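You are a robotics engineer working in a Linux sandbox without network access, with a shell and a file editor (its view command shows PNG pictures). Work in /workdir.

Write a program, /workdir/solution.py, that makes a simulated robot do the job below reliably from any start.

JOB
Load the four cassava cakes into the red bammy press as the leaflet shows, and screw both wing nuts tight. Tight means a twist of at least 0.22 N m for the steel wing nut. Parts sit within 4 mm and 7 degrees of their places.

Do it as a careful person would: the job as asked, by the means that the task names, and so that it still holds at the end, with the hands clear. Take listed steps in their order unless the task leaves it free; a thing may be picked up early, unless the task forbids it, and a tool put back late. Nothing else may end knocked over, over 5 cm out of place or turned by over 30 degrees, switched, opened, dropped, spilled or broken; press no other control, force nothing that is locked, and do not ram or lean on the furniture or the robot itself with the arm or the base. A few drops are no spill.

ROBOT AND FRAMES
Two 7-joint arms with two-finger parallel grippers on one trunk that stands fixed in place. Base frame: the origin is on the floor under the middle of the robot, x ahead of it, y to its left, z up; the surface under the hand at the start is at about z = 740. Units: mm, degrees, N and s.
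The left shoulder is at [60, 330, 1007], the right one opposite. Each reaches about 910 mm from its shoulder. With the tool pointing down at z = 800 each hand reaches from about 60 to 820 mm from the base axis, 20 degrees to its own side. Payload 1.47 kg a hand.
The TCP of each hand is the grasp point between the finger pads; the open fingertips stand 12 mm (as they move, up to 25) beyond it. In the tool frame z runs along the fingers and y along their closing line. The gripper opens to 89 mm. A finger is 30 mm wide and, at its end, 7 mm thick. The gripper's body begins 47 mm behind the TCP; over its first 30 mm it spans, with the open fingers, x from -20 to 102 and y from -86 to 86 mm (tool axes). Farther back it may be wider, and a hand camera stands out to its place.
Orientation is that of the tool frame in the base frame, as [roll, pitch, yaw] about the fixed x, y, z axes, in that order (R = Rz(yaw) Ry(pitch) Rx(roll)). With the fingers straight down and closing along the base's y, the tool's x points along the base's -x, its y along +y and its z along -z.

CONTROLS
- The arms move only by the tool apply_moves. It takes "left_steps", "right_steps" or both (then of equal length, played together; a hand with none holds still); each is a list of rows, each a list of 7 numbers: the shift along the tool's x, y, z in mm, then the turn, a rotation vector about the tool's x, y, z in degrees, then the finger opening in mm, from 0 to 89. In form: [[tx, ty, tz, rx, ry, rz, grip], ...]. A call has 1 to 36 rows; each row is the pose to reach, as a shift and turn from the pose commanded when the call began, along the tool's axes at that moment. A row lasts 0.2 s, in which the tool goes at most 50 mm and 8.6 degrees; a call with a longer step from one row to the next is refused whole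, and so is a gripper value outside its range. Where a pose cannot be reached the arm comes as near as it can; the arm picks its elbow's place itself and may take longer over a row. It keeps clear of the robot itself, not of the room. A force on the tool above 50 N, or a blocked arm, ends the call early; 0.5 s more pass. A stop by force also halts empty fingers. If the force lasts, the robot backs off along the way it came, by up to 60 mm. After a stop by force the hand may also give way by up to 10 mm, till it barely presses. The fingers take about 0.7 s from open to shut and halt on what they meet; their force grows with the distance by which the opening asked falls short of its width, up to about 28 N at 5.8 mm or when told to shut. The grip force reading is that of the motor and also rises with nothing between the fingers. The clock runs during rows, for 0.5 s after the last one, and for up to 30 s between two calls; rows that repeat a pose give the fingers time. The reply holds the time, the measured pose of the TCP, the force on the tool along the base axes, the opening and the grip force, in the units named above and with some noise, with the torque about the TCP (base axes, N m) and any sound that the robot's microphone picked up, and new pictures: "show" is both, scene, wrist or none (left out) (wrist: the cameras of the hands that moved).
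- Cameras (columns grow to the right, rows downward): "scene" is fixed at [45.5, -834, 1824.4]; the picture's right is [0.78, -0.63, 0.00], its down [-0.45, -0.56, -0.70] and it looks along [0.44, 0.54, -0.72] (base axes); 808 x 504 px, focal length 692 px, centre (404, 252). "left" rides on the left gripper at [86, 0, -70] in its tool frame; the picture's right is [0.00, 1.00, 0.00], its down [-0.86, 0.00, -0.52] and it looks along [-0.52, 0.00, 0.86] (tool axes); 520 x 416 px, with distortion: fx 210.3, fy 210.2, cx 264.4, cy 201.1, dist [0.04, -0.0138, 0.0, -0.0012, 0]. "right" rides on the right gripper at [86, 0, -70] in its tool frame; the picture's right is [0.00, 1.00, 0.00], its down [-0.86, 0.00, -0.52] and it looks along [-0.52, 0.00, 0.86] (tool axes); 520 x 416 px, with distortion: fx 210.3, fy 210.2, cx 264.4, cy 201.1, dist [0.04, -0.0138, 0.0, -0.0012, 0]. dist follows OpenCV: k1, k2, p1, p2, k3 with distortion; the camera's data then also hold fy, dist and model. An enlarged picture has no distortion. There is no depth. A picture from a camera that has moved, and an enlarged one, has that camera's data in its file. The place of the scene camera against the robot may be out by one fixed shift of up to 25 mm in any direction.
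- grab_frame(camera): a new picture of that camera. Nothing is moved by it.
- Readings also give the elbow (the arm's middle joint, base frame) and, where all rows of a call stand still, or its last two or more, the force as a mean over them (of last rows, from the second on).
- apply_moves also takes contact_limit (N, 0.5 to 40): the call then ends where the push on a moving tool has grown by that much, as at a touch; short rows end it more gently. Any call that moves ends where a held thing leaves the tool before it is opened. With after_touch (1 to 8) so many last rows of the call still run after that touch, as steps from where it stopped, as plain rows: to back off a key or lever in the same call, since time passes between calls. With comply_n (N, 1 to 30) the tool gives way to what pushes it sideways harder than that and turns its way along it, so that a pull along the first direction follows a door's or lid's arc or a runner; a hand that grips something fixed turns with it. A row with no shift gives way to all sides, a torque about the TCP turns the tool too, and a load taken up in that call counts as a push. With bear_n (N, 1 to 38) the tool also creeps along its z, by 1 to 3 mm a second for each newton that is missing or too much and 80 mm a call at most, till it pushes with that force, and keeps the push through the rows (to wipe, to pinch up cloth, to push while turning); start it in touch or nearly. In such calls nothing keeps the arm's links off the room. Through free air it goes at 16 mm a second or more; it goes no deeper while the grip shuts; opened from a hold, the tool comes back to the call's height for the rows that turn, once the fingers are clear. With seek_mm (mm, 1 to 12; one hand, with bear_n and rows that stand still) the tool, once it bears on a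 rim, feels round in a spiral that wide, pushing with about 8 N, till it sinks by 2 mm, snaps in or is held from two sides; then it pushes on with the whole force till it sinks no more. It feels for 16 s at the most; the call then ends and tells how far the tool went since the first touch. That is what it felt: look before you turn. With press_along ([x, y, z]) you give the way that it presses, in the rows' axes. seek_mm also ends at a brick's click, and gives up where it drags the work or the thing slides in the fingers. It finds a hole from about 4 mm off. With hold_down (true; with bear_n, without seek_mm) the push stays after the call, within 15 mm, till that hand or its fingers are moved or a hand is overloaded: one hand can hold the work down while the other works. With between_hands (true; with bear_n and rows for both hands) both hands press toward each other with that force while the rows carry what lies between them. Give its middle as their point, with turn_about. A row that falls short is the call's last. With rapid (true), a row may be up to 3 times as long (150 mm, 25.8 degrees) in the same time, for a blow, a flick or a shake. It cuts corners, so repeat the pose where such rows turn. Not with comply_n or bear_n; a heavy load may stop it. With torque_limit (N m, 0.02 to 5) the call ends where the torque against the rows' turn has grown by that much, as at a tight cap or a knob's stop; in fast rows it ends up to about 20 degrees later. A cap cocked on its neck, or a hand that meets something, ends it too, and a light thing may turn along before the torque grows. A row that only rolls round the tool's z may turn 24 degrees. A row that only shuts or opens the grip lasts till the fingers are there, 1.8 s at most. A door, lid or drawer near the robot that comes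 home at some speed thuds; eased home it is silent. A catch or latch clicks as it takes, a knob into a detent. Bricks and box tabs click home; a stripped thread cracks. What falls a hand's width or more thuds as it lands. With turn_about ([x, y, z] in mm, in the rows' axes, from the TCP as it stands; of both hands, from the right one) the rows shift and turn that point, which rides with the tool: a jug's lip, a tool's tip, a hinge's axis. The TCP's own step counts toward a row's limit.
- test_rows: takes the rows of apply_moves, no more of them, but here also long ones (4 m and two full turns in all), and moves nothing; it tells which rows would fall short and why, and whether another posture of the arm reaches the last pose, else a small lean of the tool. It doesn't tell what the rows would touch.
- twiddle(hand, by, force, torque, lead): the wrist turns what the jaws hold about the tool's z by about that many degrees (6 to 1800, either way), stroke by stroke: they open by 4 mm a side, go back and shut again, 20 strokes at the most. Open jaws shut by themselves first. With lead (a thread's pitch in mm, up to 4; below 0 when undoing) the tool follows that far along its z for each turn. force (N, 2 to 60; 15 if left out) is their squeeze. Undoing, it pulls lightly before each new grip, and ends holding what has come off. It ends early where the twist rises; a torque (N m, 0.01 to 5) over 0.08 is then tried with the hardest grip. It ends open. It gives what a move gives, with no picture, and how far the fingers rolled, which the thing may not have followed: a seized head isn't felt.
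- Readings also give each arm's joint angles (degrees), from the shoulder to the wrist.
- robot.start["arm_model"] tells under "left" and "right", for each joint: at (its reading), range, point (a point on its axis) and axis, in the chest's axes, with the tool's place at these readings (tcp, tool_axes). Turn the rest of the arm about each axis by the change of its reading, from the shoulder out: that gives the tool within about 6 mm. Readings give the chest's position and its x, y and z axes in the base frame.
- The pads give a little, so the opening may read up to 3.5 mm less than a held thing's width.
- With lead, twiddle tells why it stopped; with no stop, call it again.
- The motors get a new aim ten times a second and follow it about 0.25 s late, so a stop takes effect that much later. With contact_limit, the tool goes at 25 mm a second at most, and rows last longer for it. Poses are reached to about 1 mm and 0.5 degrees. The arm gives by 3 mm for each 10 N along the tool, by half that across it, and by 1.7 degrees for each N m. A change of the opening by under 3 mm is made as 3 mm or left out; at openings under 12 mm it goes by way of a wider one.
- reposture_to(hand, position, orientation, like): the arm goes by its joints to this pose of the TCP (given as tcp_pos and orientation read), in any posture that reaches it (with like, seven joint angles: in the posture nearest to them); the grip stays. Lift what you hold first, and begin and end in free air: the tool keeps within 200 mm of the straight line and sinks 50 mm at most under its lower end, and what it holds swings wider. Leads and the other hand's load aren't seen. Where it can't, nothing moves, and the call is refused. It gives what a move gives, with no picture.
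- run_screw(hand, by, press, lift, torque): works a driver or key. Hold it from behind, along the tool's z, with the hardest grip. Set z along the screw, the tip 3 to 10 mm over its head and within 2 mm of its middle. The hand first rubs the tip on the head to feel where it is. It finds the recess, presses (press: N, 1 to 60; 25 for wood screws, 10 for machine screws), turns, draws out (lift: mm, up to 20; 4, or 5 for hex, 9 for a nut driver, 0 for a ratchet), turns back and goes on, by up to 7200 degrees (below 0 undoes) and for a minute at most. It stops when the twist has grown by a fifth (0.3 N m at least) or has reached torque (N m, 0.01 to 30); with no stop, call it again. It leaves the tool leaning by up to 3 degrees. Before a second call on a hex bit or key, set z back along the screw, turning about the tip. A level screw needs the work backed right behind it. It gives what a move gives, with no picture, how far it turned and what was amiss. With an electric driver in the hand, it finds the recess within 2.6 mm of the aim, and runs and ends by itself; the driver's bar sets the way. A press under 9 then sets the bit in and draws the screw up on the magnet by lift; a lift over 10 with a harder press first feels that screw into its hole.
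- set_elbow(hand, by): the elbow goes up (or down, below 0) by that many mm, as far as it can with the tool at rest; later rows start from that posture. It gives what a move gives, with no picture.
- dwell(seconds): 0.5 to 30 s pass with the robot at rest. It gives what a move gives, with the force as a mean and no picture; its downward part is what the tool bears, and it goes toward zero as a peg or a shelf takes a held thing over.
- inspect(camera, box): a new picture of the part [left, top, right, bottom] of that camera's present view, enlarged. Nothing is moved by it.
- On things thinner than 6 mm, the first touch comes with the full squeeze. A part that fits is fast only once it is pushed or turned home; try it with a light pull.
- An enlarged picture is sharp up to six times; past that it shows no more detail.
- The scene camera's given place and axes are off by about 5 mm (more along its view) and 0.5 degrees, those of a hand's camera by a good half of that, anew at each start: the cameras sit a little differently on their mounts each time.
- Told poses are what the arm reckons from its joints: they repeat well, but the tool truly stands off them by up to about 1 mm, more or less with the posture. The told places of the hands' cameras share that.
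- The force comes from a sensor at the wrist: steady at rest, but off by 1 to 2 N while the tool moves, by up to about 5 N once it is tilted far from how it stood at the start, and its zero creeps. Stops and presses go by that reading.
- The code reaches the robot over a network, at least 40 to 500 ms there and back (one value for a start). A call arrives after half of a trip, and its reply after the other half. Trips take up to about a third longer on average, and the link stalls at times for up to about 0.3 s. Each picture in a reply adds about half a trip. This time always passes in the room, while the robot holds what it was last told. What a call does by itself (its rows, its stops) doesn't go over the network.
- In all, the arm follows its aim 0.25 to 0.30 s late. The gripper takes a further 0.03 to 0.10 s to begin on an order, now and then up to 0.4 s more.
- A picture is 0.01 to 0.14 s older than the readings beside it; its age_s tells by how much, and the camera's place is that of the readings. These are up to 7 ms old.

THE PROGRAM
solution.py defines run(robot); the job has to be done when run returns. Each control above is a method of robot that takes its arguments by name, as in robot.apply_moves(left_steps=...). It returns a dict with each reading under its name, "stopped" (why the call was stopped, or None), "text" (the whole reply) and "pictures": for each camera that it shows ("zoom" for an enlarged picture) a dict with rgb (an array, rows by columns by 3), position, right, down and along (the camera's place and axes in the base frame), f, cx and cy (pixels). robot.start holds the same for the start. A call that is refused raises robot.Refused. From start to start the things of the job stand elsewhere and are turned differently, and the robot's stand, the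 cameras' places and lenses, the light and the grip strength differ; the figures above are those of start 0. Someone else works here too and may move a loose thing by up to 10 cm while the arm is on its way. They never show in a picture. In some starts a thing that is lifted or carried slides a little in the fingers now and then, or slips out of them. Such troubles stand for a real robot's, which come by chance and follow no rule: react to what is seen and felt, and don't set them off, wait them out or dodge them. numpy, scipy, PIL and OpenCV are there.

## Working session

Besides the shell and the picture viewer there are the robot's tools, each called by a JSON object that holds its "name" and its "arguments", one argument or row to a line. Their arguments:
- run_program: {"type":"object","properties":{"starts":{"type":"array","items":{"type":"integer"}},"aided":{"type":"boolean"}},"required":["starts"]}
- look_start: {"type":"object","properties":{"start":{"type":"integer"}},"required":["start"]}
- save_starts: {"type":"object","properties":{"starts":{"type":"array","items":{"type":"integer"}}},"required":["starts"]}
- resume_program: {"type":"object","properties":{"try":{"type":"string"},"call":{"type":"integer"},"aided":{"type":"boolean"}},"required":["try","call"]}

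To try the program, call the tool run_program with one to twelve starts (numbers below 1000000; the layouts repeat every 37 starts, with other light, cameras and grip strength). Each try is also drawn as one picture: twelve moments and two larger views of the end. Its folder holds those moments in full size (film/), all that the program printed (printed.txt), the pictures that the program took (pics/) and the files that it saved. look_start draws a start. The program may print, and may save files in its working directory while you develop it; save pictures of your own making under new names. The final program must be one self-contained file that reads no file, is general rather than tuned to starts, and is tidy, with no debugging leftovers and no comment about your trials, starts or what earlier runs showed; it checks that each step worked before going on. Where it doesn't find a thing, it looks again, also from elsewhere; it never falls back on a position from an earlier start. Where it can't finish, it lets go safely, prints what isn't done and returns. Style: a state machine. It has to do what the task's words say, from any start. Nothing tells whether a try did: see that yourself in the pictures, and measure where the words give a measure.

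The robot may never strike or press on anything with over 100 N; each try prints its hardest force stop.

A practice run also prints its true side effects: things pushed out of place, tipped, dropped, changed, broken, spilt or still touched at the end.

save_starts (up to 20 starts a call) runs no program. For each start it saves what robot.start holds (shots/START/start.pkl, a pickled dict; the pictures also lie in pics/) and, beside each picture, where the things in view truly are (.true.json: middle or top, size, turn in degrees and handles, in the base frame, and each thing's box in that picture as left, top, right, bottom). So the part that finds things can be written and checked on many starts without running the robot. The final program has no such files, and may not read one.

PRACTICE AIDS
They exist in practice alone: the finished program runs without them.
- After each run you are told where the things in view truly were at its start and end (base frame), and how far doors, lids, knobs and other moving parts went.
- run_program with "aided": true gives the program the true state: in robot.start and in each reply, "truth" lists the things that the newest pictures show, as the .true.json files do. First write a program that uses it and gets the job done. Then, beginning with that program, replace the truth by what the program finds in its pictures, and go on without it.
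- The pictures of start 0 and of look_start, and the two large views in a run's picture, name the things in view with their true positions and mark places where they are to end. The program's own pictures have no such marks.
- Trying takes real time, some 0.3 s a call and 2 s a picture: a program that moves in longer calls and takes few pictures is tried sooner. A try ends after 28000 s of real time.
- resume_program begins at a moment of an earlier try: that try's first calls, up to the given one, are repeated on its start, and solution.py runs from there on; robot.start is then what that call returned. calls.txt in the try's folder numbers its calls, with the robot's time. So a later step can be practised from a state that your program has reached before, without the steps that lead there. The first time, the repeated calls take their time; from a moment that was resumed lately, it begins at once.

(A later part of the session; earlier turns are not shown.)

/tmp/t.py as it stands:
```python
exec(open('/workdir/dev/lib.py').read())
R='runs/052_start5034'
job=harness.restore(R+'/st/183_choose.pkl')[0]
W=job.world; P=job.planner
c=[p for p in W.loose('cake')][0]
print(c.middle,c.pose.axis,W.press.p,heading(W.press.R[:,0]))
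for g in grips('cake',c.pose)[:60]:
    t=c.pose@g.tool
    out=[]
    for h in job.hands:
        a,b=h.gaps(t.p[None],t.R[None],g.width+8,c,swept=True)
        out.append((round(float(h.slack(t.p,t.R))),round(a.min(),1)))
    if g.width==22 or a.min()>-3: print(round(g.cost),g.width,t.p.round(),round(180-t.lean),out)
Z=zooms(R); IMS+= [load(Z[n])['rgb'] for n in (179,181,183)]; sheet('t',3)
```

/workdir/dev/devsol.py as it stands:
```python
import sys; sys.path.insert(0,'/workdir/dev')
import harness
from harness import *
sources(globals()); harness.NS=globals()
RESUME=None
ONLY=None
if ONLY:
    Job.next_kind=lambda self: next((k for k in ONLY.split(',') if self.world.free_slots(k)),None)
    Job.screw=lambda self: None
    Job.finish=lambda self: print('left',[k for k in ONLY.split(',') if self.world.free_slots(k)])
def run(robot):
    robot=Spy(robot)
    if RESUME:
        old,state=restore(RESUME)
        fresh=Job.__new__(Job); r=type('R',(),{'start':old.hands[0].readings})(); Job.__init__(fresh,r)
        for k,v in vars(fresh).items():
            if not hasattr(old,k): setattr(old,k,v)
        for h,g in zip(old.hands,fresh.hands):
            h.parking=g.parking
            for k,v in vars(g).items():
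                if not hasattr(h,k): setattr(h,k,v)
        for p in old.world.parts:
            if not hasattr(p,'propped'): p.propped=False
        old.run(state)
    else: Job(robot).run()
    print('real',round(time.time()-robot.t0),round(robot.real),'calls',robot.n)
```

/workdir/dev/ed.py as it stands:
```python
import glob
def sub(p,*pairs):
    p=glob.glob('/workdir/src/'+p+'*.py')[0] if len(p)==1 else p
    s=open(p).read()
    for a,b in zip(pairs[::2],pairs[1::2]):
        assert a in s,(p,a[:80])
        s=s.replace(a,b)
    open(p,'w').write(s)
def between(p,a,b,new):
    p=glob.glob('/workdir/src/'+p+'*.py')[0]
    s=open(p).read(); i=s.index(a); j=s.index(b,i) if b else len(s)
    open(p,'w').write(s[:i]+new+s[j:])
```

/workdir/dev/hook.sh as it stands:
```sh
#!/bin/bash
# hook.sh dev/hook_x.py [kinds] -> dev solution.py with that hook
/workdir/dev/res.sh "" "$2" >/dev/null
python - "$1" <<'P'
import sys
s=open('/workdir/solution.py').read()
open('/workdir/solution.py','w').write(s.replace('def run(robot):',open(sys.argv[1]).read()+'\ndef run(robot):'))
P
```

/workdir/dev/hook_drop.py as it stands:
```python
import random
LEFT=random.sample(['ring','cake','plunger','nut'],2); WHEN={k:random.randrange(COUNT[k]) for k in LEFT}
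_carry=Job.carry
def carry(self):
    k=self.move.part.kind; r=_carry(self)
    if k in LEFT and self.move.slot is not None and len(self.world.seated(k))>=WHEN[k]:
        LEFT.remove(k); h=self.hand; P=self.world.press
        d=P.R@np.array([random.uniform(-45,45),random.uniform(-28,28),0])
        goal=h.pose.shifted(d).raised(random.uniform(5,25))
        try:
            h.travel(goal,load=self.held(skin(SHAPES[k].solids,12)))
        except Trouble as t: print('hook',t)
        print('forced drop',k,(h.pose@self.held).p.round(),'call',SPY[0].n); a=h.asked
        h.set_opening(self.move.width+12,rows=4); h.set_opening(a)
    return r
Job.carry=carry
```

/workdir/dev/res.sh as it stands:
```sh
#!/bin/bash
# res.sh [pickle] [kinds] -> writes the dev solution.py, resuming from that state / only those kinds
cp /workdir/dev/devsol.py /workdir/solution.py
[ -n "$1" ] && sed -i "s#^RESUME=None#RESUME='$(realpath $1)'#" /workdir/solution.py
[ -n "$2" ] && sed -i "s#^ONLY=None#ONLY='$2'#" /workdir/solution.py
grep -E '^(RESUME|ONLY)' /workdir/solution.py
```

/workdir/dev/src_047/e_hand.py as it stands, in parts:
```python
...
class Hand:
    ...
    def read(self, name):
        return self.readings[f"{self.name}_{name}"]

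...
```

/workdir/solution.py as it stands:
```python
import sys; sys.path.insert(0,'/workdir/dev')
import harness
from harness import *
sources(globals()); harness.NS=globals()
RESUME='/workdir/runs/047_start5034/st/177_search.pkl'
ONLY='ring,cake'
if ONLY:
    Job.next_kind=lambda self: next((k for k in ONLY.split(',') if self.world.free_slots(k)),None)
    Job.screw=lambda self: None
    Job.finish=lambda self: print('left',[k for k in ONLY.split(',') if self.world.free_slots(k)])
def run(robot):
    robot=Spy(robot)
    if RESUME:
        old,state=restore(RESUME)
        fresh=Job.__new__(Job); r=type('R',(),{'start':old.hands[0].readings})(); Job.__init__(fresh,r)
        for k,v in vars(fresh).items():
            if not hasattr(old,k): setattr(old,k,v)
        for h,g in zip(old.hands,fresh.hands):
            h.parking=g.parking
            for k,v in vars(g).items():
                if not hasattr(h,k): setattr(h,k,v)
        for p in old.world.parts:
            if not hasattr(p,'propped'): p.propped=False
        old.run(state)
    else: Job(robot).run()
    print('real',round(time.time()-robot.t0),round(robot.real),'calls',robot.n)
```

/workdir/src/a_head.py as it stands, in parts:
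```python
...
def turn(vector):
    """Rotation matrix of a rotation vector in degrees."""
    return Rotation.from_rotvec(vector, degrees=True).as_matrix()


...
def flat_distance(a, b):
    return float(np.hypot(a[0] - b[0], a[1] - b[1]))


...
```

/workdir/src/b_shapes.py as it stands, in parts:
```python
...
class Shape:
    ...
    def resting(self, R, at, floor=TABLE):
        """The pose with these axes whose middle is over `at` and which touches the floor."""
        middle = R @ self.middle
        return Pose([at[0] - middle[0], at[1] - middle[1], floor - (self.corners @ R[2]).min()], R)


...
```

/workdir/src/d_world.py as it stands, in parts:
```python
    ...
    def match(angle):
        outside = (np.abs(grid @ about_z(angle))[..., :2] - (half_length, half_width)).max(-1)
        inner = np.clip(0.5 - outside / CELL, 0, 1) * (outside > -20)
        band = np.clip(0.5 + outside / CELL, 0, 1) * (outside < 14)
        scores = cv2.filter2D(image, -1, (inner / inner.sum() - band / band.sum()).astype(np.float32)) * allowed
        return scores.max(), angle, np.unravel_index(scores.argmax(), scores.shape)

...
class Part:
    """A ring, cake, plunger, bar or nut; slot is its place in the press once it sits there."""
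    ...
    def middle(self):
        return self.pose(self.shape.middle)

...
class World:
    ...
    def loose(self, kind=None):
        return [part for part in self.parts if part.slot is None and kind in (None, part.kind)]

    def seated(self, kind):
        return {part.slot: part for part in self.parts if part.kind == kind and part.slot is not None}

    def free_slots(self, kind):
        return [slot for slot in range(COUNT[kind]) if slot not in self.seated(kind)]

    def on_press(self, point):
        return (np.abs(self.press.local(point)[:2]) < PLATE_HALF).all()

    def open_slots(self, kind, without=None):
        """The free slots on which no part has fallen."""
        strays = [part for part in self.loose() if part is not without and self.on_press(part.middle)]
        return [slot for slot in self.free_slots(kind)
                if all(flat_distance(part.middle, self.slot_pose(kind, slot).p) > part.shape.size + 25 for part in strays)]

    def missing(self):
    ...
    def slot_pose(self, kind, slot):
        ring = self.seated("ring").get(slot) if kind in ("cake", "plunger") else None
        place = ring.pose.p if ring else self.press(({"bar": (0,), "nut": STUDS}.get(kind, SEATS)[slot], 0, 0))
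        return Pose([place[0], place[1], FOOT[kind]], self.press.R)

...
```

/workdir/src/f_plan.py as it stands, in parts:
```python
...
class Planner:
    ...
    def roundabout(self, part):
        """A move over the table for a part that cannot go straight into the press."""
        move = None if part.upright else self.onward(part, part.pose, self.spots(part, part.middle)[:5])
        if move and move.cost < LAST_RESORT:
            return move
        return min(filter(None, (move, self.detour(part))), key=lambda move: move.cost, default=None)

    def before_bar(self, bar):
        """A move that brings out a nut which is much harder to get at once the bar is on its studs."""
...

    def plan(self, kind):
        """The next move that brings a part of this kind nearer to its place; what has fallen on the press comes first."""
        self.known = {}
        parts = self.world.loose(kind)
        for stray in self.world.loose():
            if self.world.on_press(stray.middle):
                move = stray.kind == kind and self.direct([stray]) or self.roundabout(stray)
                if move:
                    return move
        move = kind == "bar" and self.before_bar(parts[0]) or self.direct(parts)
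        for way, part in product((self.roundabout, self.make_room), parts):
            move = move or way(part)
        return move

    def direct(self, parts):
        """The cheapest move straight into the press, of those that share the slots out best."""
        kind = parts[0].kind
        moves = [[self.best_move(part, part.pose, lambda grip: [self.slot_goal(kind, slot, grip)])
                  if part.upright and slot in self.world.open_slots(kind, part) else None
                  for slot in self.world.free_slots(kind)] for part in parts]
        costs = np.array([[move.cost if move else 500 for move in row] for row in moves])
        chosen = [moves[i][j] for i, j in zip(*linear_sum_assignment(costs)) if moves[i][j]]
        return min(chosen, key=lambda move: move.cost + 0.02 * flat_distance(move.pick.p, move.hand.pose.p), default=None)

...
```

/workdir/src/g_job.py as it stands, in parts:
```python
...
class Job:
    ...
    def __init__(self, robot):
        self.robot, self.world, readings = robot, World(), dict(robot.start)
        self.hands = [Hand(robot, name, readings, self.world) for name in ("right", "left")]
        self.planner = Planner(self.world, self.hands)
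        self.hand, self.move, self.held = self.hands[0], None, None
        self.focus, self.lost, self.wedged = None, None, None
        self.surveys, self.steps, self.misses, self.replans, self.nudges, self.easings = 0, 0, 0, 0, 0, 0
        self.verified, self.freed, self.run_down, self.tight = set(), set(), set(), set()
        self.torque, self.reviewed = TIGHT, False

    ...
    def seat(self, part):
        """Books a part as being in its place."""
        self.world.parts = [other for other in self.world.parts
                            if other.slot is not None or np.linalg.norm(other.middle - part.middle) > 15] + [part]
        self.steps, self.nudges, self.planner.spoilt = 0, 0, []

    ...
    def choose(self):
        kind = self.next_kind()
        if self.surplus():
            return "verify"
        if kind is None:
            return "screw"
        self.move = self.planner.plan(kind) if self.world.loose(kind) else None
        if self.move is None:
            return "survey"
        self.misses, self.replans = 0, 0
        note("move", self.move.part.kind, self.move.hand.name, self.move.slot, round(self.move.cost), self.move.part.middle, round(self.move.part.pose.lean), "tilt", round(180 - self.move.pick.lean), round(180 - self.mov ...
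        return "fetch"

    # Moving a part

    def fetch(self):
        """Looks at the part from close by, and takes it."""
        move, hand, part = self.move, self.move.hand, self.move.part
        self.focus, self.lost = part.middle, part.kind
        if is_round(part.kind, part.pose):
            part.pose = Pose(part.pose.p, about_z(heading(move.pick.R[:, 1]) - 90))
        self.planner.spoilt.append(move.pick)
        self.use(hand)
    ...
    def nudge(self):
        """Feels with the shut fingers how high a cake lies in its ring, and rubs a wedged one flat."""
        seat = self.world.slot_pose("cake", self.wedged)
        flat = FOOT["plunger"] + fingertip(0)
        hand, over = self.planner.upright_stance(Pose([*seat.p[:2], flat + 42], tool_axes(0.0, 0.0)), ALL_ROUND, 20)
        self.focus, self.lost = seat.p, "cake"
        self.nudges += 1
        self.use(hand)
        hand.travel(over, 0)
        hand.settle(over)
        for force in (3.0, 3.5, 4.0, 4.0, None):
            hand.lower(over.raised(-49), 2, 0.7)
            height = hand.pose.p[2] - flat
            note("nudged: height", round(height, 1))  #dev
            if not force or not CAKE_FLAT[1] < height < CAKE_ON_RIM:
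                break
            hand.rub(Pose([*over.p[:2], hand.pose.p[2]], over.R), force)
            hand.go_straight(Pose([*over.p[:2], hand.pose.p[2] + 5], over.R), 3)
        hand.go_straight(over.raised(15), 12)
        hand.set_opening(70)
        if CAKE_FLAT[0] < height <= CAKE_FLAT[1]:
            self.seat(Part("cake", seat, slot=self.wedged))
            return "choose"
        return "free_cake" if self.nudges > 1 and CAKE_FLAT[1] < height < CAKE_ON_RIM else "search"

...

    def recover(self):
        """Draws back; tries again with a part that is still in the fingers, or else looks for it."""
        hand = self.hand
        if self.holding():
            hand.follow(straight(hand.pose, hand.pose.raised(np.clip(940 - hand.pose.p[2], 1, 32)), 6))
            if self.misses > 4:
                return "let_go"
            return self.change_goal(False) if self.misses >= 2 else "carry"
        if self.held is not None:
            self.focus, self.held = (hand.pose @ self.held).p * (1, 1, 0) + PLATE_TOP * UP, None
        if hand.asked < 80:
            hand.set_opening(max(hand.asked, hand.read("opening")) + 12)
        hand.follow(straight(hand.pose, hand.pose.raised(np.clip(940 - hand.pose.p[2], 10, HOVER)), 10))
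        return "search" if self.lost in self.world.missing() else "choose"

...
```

View /workdir/view/t.png

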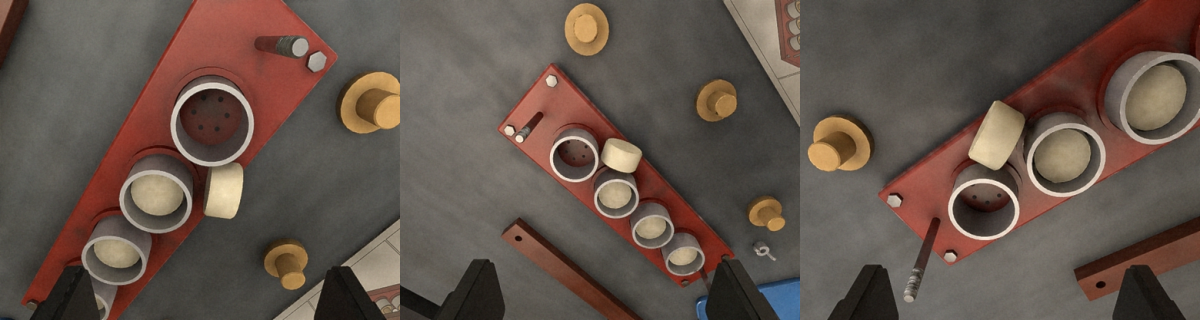

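```bash
cd /workdir && sed -i 's/if g.width==22 or a.min()>-3: print/if abs(180-t.lean)<25: print/' /tmp/t.py && python /tmp/t.py 2>&1 | head -30; grep -n "def grips" -A14 src/f_plan.py | head -5; grep -n "def finger_solids" -B2 -A40 src/b_shapes.py
```

```text
[628.75 -78.17 780.67] [0.9  0.44 0.01] [ 593.44 -142.03  740.  ] 89.83511724198529
0 42 [629. -78. 793.] 0 [(91, np.float64(-12.3)), (13, np.float64(-12.3))]
0 42 [629. -78. 793.] 0 [(-23, np.float64(-12.3)), (13, np.float64(-12.3))]
2 42 [630. -78. 794.] 5 [(68, np.float64(-12.4)), (2, np.float64(-12.4))]
2 42 [628. -79. 794.] 5 [(73, np.float64(-12.2)), (24, np.float64(-12.2))]
2 42 [628. -79. 794.] 5 [(-23, np.float64(-12.2)), (24, np.float64(-12.2))]
2 42 [630. -78. 794.] 5 [(-24, np.float64(-12.4)), (2, np.float64(-12.4))]
5 42 [631. -77. 795.] 10 [(44, np.float64(-12.4)), (-10, np.float64(-12.4))]
5 42 [626. -79. 795.] 10 [(47, np.float64(-12.1)), (33, np.float64(-12.1))]
5 42 [626. -79. 795.] 10 [(-21, np.float64(-12.1)), (33, np.float64(-12.1))]
5 42 [631. -77. 795.] 10 [(-24, np.float64(-12.4)), (-10, np.float64(-12.4))]
10 42 [634. -76. 797.] 20 [(-5, np.float64(-11.5)), (-35, np.float64(-11.5))]
10 42 [623. -81. 797.] 20 [(-5, np.float64(-12.3)), (50, np.float64(-12.3))]
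10 42 [623. -81. 797.] 20 [(-17, np.float64(-12.3)), (50, np.float64(-12.3))]
10 42 [634. -76. 797.] 20 [(-24, np.float64(-11.5)), (-35, np.float64(-11.5))]
19 42 [622. -82. 793.] 0 [(95, np.float64(-15.6)), (17, np.float64(-15.6))]
19 42 [636. -75. 793.] 0 [(83, np.float64(-7.4)), (9, np.float64(-7.4))]
19 42 [636. -75. 793.] 0 [(-23, np.float64(-7.4)), (9, np.float64(-7.4))]
19 42 [622. -82. 793.] 0 [(-23, np.float64(-15.6)), (17, np.float64(-15.6))]
22 42 [623. -81. 794.] 5 [(76, np.float64(-15.6)), (6, np.float64(-15.6))]
22 42 [637. -74. 794.] 5 [(60, np.float64(-7.7)), (-2, np.float64(-7.7))]
22 42 [621. -82. 794.] 5 [(70, np.float64(-15.6)), (27, np.float64(-15.6))]
22 42 [635. -75. 794.] 5 [(76, np.float64(-7.5)), (20, np.float64(-7.5))]
22 42 [635. -75. 794.] 5 [(-23, np.float64(-7.5)), (20, np.float64(-7.5))]
22 42 [621. -82. 794.] 5 [(-22, np.float64(-15.6)), (27, np.float64(-15.6))]
22 42 [637. -74. 794.] 5 [(-24, np.float64(-7.7)), (-2, np.float64(-7.7))]
22 42 [623. -81. 794.] 5 [(-24, np.float64(-15.6)), (6, np.float64(-15.6))]
24 42 [624. -81. 795.] 10 [(52, np.float64(-15.1)), (-6, np.float64(-15.1))]
24 42 [638. -74. 795.] 10 [(36, np.float64(-7.9)), (-14, np.float64(-7.9))]
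24 42 [619. -83. 795.] 10 [(45, np.float64(-15.6)), (37, np.float64(-15.6))]
89:def grips(kind, pose):
90-    """Ways to hold a part, the cheapest first."""
91-    found, foot = [], pose(SHAPES[kind].corners)[:, 2].min()
92-    ways = (-90,) if kind == "bar" or is_round(kind, pose) else (-90, 90)
93-    for hold, way, tilt in product(holds(kind, pose), ways, TILTS):
173-
174-
175:def finger_solids(opening):
176-    """Pads, ribs and linkage in the tool frame."""
177-    tip, half = fingertip(opening), opening / 2
178-    pieces = ((PAD_HALF, 7, 0, 41), (8, 13, 7, 41), (12, 27, 41, 55), (16, max(46, 70 - half), 55, 90))
179-    return [block((-width, width), sorted((side * half, side * (half + out))), (tip - back, tip - front))
180-            for side in (1, -1) for width, out, front, back in pieces]
181-
182-
183-PALM = [block((-25, 25), (-54, 54), (-150, -46))]
184-FITTINGS = [block((74, 110), (-14, 14), (-101, -66)), block((-57, 90), (-22, 22), (-150, -82)),
185-            block((-38, 38), (-54, 54), (-150, -77))]
186-WRIST = [block((-40, 40), (-40, 40), (-190, -150)), block((-60, 60), (-60, 60), (-300, -190))]
187-
188-
189-def skin(solids, spacing):
190-    """Points all over the faces of the boxes round these solids."""
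191-    points = []
192-    for _, corners in solids:
193-        low, high = corners.min(0), corners.max(0)
194-        lines = [np.linspace(a, b, int(np.ceil((b - a) / spacing)) + 1) for a, b in zip(low, high)]
195-        grid = np.stack(np.meshgrid(*lines), -1).reshape(-1, 3)
196-        points.append(grid[(np.isclose(grid, low) | np.isclose(grid, high)).any(1)])
197-    return np.vstack(points)
198-
199-
200-@lru_cache(maxsize=None)
201-def hand_points(opening, swept):
202-    """Points on the hand in the tool frame, and the room that each needs besides.
203-
204-    With swept, they include the room through which the fingers shut.
205-    """
206-    fingers = finger_solids(opening)
207-    between = [block((-PAD_HALF, PAD_HALF), (-opening / 2, opening / 2), (0, fingertip(18)))] * swept
208-    groups = ((skin(fingers[:2] + fingers[4:6] + between, 7), 0), (skin(fingers[2:4] + fingers[6:], 12), 3),
209-              (skin(PALM + FITTINGS, 17), 5), (skin(WRIST, 30), 14))
210-    return np.vstack([g[0] for g in groups]), np.concatenate([np.full(len(g[0]), g[1]) for g in groups])
211-
212-
```

```bash
cd /workdir && python - <<'P'
import sys; sys.path.insert(0,'dev')
from ed import *
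sub('d','''    def open_slots(self, kind, without=None):
        """The free slots on which no part has fallen."""
        strays = [part for part in self.loose() if part is not without and self.on_press(part.middle)]
        return [slot for slot in self.free_slots(kind)
                if all(flat_distance(part.middle, self.slot_pose(kind, slot).p) > part.shape.size + 25 for part in strays)]
''','''    def strays(self):
        """The loose parts on the press, the highest first."""
        return sorted((part for part in self.loose() if self.on_press(part.middle)), key=lambda part: -part.middle[2])

    def open_slots(self, kind, without=None):
        """The free slots on which no part has fallen."""
        return [slot for slot in self.free_slots(kind)
                if all(flat_distance(part.middle, self.slot_pose(kind, slot).p) > part.shape.size + 25
                       for part in self.strays() if part is not without)]
''')
between('f','    def plan(self, kind):','    def direct(self','''    def clearing(self, kind):
        """A move that takes a stray off the press, or straight into its place if a part of its kind is due."""
        self.known, strays = {}, self.world.strays()
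        for stray in strays:
            move = len(strays) == 1 and stray.kind == kind and self.direct(strays) or self.roundabout(stray)
            if move:
                return move
        return None

    def plan(self, kind):
        """The next move that brings a part of this kind nearer to its place."""
        self.known, parts = {}, self.world.loose(kind)
        move = parts and (kind == "bar" and self.before_bar(parts[0]) or self.direct(parts))
        for way, part in product((self.roundabout, self.make_room), parts):
            move = move or way(part)
        return move or None

''')
between('g','''        return "free_cake" if''','    def recover(self):','''        if self.nudges > 1 and CAKE_FLAT[1] < height < CAKE_ON_RIM:
            on_edge = SHAPES["cake"].resting(turn([90, 0, 0]), seat.p, PLATE_TOP)
            self.world.parts.append(Part("cake", on_edge, propped=True))
            return "choose"
        return "search"

''')
sub('g','''        self.move = self.planner.plan(kind) if self.world.loose(kind) else None
        if self.move is None:
''','''        self.move = self.planner.clearing(kind)
        if self.move is None and self.in_the_way():
            return "unload"
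        self.move = self.move or self.planner.plan(kind)
        if self.move is None:
''','''    # Moving a part
''','''    def in_the_way(self):
        """The slots, not emptied before, whose rings stand close to a stray; near and empty ones first."""
        rings = {} if self.world.seated("bar") else self.world.seated("ring")
        gaps = [(flat_distance(ring.middle, stray.middle), slot)
                for slot, ring in rings.items() for stray in self.world.strays() if slot not in self.emptied]
        cakes = self.world.seated("cake")
        return [slot for gap, slot in sorted(gaps, key=lambda pair: pair[0] + 15 * (pair[1] in cakes)) if gap < 62]

    def unload(self):
        """Books a ring that keeps the fingers from a stray, and what it holds, as parts to be taken off."""
        slot = self.in_the_way()[0]
        self.emptied.add(slot)
        for part in self.world.parts:
            part.slot = None if part.slot == slot else part.slot
        self.steps = 0
        return "choose"

    # Moving a part
''','self.verified, self.freed, self.run_down','self.verified, self.emptied, self.run_down',
'''"""Feels with the shut fingers how high a cake lies in its ring, and rubs a wedged one flat."""''','''"""Feels how high a cake lies in its ring and rubs a wedged one flat; one that stays on edge is a stray."""''')
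P
dev/res.sh runs/047_start5034/st/177_search.pkl ring,cake
```

```text
RESUME='/workdir/runs/047_start5034/st/177_search.pkl'
ONLY='ring,cake'
```

{"name": "resume_program", "arguments": {
  "try": "047_start5034",
  "call": 177,
  "aided": true
}}

```text
start 5034: the program ran to its end; ended at 524 s after 69 calls; force stops 0; side effects: none; picture: runs/053_start5034/film.png
truly, at the start (base frame, mm): press ring middle [418.0, 190.0, 758.0], turned -44.0 degrees; cassava cake middle [559.0, -435.0, 755.0], turned -118.0 degrees; wooden plunger middle [686.0, 30.0, 760.0], turned -91.0 degrees; press ring middle [502.0, 79.0, 758.0], turned -72.0 degrees; cassava cake middle [522.0, -506.0, 755.0], turned -118.0 degrees; wooden plunger middle [744.0, 118.0, 760.0], turned -21.0 degrees; press ring middle [573.0, 273.0, 758.0], turned -170.0 degrees; cassava cake middle [630.0, -473.0, 755.0], turned -118.0 degrees; wooden plunger middle [740.0, -115.0, 760.0], turned -59.0 degrees; press ring middle [681.0, 169.0, 758.0], turned 145.0 degrees; cassava cake middle [593.0, -543.0, 755.0], turned -118.0 degrees; wooden plunger middle [709.0, -286.0, 760.0], turned -95.0 degrees; press bar middle [429.0, -227.0, 749.0], turned 86.0 degrees; steel wing nut middle [759.0, 192.0, 749.0], turned -41.0 degrees; steel wing nut middle [674.0, -346.0, 751.0], turned -72.0 degrees
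truly, at the end (base frame, mm): press ring middle [594.0, -241.0, 778.0], turned -94.0 degrees; cassava cake middle [593.0, -174.0, 771.0], turned -82.0 degrees; wooden plunger middle [686.0, 30.0, 760.0], turned -91.0 degrees; press ring middle [593.0, -109.0, 778.0], turned -92.0 degrees; cassava cake middle [594.0, -241.0, 771.0], turned -92.0 degrees; wooden plunger middle [744.0, 118.0, 760.0], turned -21.0 degrees; press ring middle [593.0, -42.0, 778.0], turned -180.0 degrees; cassava cake middle [592.0, -108.0, 771.0], turned -86.0 degrees; wooden plunger middle [740.0, -115.0, 760.0], turned -59.0 degrees; press ring middle [594.0, -174.0, 778.0], turned -101.0 degrees; cassava cake middle [594.0, -40.0, 771.0], turned -44.0 degrees; wooden plunger middle [709.0, -286.0, 760.0], turned -95.0 degrees; press bar middle [429.0, -227.0, 749.0], turned 86.0 degrees; steel wing nut middle [759.0, 192.0, 749.0], turned -41.0 degrees; steel wing nut middle [674.0, -346.0, 751.0], turned -72.0 degrees; leaflet middle [892.0, -141.0, 873.0], turned -90.0 degrees
left []
real 171 116 calls 246
```

```bash
cd /workdir && dev/sm.sh 053 | cut -c1-330 | tail -n +5; dev/res.sh runs/047_start5040/st/244_search.pkl ring,cake,plunger
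```

```text
183 missing ['cake'] 
183 ring rN c12 [592 -42 778 ] 0 t0 0 
196 cake rN c70 [628 -78 780] 91 t10 58 held@205:0.85,[-4, 1, 12],5.5 @205 new goal None [577.29 155.66 769.76] 58; held@207:0.87,[0, -1, -1],6.4 
213 ring l3 c13 [413 68 758 ] 0 t0 0 
230 cake l3 c16 [586 158 751 ] 0 t0 0
RESUME='/workdir/runs/047_start5040/st/244_search.pkl'
ONLY='ring,cake,plunger'
```

{"name": "resume_program", "arguments": {
  "try": "047_start5040",
  "call": 244,
  "aided": true
}}

```text
start 5040: the program ran to its end; ended at 671 s after 48 calls; force stops 0; side effects: none; picture: runs/054_start5040/film.png
truly, at the start (base frame, mm): press ring middle [582.0, -53.0, 758.0], turned 59.0 degrees; cassava cake middle [649.0, -390.0, 755.0], turned -104.0 degrees; wooden plunger middle [813.0, 178.0, 760.0], turned -4.0 degrees; press ring middle [562.0, 116.0, 758.0], turned -162.0 degrees; cassava cake middle [629.0, -468.0, 755.0], turned -104.0 degrees; wooden plunger middle [800.0, -70.0, 760.0], turned -86.0 degrees; press ring middle [582.0, 266.0, 758.0], turned -15.0 degrees; cassava cake middle [726.0, -410.0, 755.0], turned -104.0 degrees; wooden plunger middle [464.0, -270.0, 760.0], turned -17.0 degrees; press ring middle [676.0, 127.0, 758.0], turned -124.0 degrees; cassava cake middle [707.0, -487.0, 755.0], turned -104.0 degrees; wooden plunger middle [734.0, -255.0, 760.0], turned -78.0 degrees; press bar middle [486.0, -99.0, 749.0], turned -53.0 degrees; steel wing nut middle [778.0, 58.0, 749.0], turned -128.0 degrees; steel wing nut middle [786.0, -329.0, 751.0], turned -89.0 degrees
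truly, at the end (base frame, mm): press ring middle [663.0, -176.0, 778.0], turned 61.0 degrees; cassava cake middle [664.0, -41.0, 771.0], turned -82.0 degrees; wooden plunger middle [665.0, -109.0, 802.0], turned -24.0 degrees; press ring middle [663.0, -240.0, 778.0], turned 168.0 degrees; wooden plunger middle [664.0, -176.0, 802.0], turned -50.0 degrees; press ring middle [664.0, -43.0, 778.0], turned -45.0 degrees; cassava cake middle [663.0, -175.0, 771.0], turned -90.0 degrees; wooden plunger middle [663.0, -240.0, 802.0], turned -17.0 degrees; press ring middle [664.0, -109.0, 778.0], turned -116.0 degrees; cassava cake middle [666.0, -110.0, 771.0], turned -68.0 degrees; wooden plunger middle [665.0, -43.0, 802.0], turned -58.0 degrees; press bar middle [486.0, -99.0, 749.0], turned -53.0 degrees; steel wing nut middle [778.0, 58.0, 749.0], turned -128.0 degrees; steel wing nut middle [786.0, -329.0, 751.0], turned -89.0 degrees; leaflet middle [962.0, -141.0, 873.0], turned -90.0 degrees; blue enamel tray middle [678.0, -439.0, 746.0], turned -104.0 degrees
left []
real 147 113 calls 292
```

```bash
cd /workdir && dev/sm.sh 054 | cut -c1-330; dev/res.sh runs/047_start5041/st/203_search.pkl ring,cake,plunger
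```

```text
== /workdir/runs/054_start5040
SEARCH@244 slot@246:plunger1,0.29 slot@246:plunger2,0.31 
246 missing ['plunger'] slot@248:plunger1,0.46 slot@248:plunger2,0.49 
248 missing ['plunger'] slot@251:plunger1,0.32 slot@251:plunger2,0.23 
251 missing ['plunger'] 
251 plunger rN c42 [662 -170 810] 35 t0 37 held@258:0.84,[-1, 0, 0],3.6 
263 plunger r1 c19 [485 -321 760 ] 0 t10 10 
276 plunger l2 c23 [813 179 760 ] 0 t20 20 tgt@286:0.81,[-0.3, 2.5, 0.4]
RESUME='/workdir/runs/047_start5041/st/203_search.pkl'
ONLY='ring,cake,plunger'
```

{"name": "resume_program", "arguments": {
  "try": "047_start5041",
  "call": 203,
  "aided": true
}}

```text
start 5041: the program ran to its end; ended at 542 s after 53 calls; force stops 0; side effects: none; picture: runs/055_start5041/film.png
truly, at the start (base frame, mm): press ring middle [556.0, 304.0, 758.0], turned 85.0 degrees; cassava cake middle [576.0, -426.0, 755.0], turned -66.0 degrees; wooden plunger middle [508.0, 120.0, 760.0], turned -107.0 degrees; press ring middle [608.0, 234.0, 758.0], turned 50.0 degrees; cassava cake middle [609.0, -499.0, 755.0], turned -66.0 degrees; wooden plunger middle [726.0, -59.0, 760.0], turned -106.0 degrees; press ring middle [668.0, 298.0, 758.0], turned 38.0 degrees; cassava cake middle [649.0, -393.0, 755.0], turned -66.0 degrees; wooden plunger middle [520.0, -227.0, 760.0], turned 120.0 degrees; press ring middle [704.0, 78.0, 758.0], turned -157.0 degrees; cassava cake middle [682.0, -466.0, 755.0], turned -66.0 degrees; wooden plunger middle [704.0, -230.0, 760.0], turned -95.0 degrees; press bar middle [441.0, -100.0, 749.0], turned 74.0 degrees; steel wing nut middle [683.0, 210.0, 749.0], turned -55.0 degrees; steel wing nut middle [749.0, -318.0, 749.0], turned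 107.0 degrees
truly, at the end (base frame, mm): press ring middle [629.0, -7.0, 778.0], turned 54.0 degrees; wooden plunger middle [630.0, -138.0, 802.0], turned -137.0 degrees; press ring middle [629.0, -205.0, 778.0], turned 49.0 degrees; wooden plunger middle [630.0, -7.0, 802.0], turned -96.0 degrees; press ring middle [629.0, -138.0, 778.0], turned 8.0 degrees; wooden plunger middle [629.0, -204.0, 802.0], turned 120.0 degrees; press ring middle [628.0, -73.0, 778.0], turned 164.0 degrees; cassava cake middle [628.0, -139.0, 771.0], turned -36.0 degrees; wooden plunger middle [627.0, -73.0, 802.0], turned -56.0 degrees; press bar middle [441.0, -100.0, 749.0], turned 74.0 degrees; steel wing nut middle [683.0, 210.0, 749.0], turned -55.0 degrees; steel wing nut middle [749.0, -318.0, 749.0], turned 107.0 degrees; blue enamel tray middle [629.0, -446.0, 746.0], turned -66.0 degrees; leaflet middle [929.0, -90.0, 873.0], turned -91.0 degrees
left []
real 166 113 calls 256
```

```bash
cd /workdir && dev/sm.sh 055 | cut -c1-330 | tail -n 4; python - <<'P'
import glob,re,collections
import numpy as np
out=[];lifts=collections.Counter()
for d in sorted(glob.glob('runs/0[234]*_start*')):
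    if int(d[5:8]) not in (27,28,31,34,36,37,42,43,44,45,46,47): continue
    try: L=open(d+'/log.txt').read().splitlines()
    except: continue
    kind=None;pos=None
    for i,l in enumerate(L):
        m=re.match(r'\[(\d+)\] # move (\w+) \w+ \S+ \d+ \[(.*?)\]',l)
        if m: kind=m[2]; pos=np.array([float(x) for x in m[3].split()]); lifts[kind]+=1
        if 'held thing left' in l and 'TROUBLE' in l:
            for k in range(i-1,0,-1):
                m=re.match(r'\[\d+\] [lr] .* t\d+ (\[.*?\])',L[k])
                if m: p=np.array(eval(m[1])); break
            out.append((kind,round(np.hypot(*(p-pos)[:2])),round(p[2]),d[5:]))
print(lifts)
for k in ('ring','cake','plunger','bar','nut'):
    print(k,[(a,b) if k!='bar' else (a,b,c) for kk,a,b,c in out if kk==k])
P
```

```text
210 missing ['plunger'] 
210 plunger lN c66 [614 -87 805] 81 t20 58 
224 plunger l2 c19 [536 194 760 ] 0 t10 10 
237 plunger r0 c19 [519 -228 760 ] 0 t5 5
Counter({'ring': 665, 'cake': 611, 'plunger': 581, 'nut': 512, 'bar': 145})
ring [(120, 847), (1, 844), (242, 845), (2, 860), (204, 905), (15, 905), (2, 846), (4, 846), (0, 845), (12, 845), (77, 833), (1, 848), (3, 847), (1, 845), (2, 848), (227, 832), (1, 847), (228, 846), (291, 845), (3, 905), (1, 906), (3, 845), (0, 845), (19, 836), (4, 847), (246, 848), (111, 835), (140, 844), (6, 860), (1, 850), (2, 850), (22, 906), (31, 844), (1, 887), (2, 843), (248, 849), (2, 846), (117, 869)]
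cake [(3, 807), (0, 824), (1, 807), (253, 854), (202, 896), (1, 832), (331, 849), (423, 832), (5, 824)]
plunger [(1, 846), (116, 846), (2, 913), (1, 844), (10, 883), (267, 859), (44, 844), (149, 856), (369, 854), (15, 849)]
bar [(73, 845, '045_start2035'), (74, 852, '045_start3025')]
nut [(154, 830), (218, 874), (6, 844), (1, 842), (9, 827), (9, 819), (44, 889), (6, 831), (7, 826), (66, 841), (7, 824), (74, 828), (6, 830), (7, 827), (10, 826), (170, 897)]
```

```bash
cd /workdir && cp -r src dev/src_055 && dev/hook.sh dev/hook_drop.py && python -c "print([s%37 for s in range(6000,6012)])"
```

```text
[6, 7, 8, 9, 10, 11, 12, 13, 14, 15, 16, 17]
```

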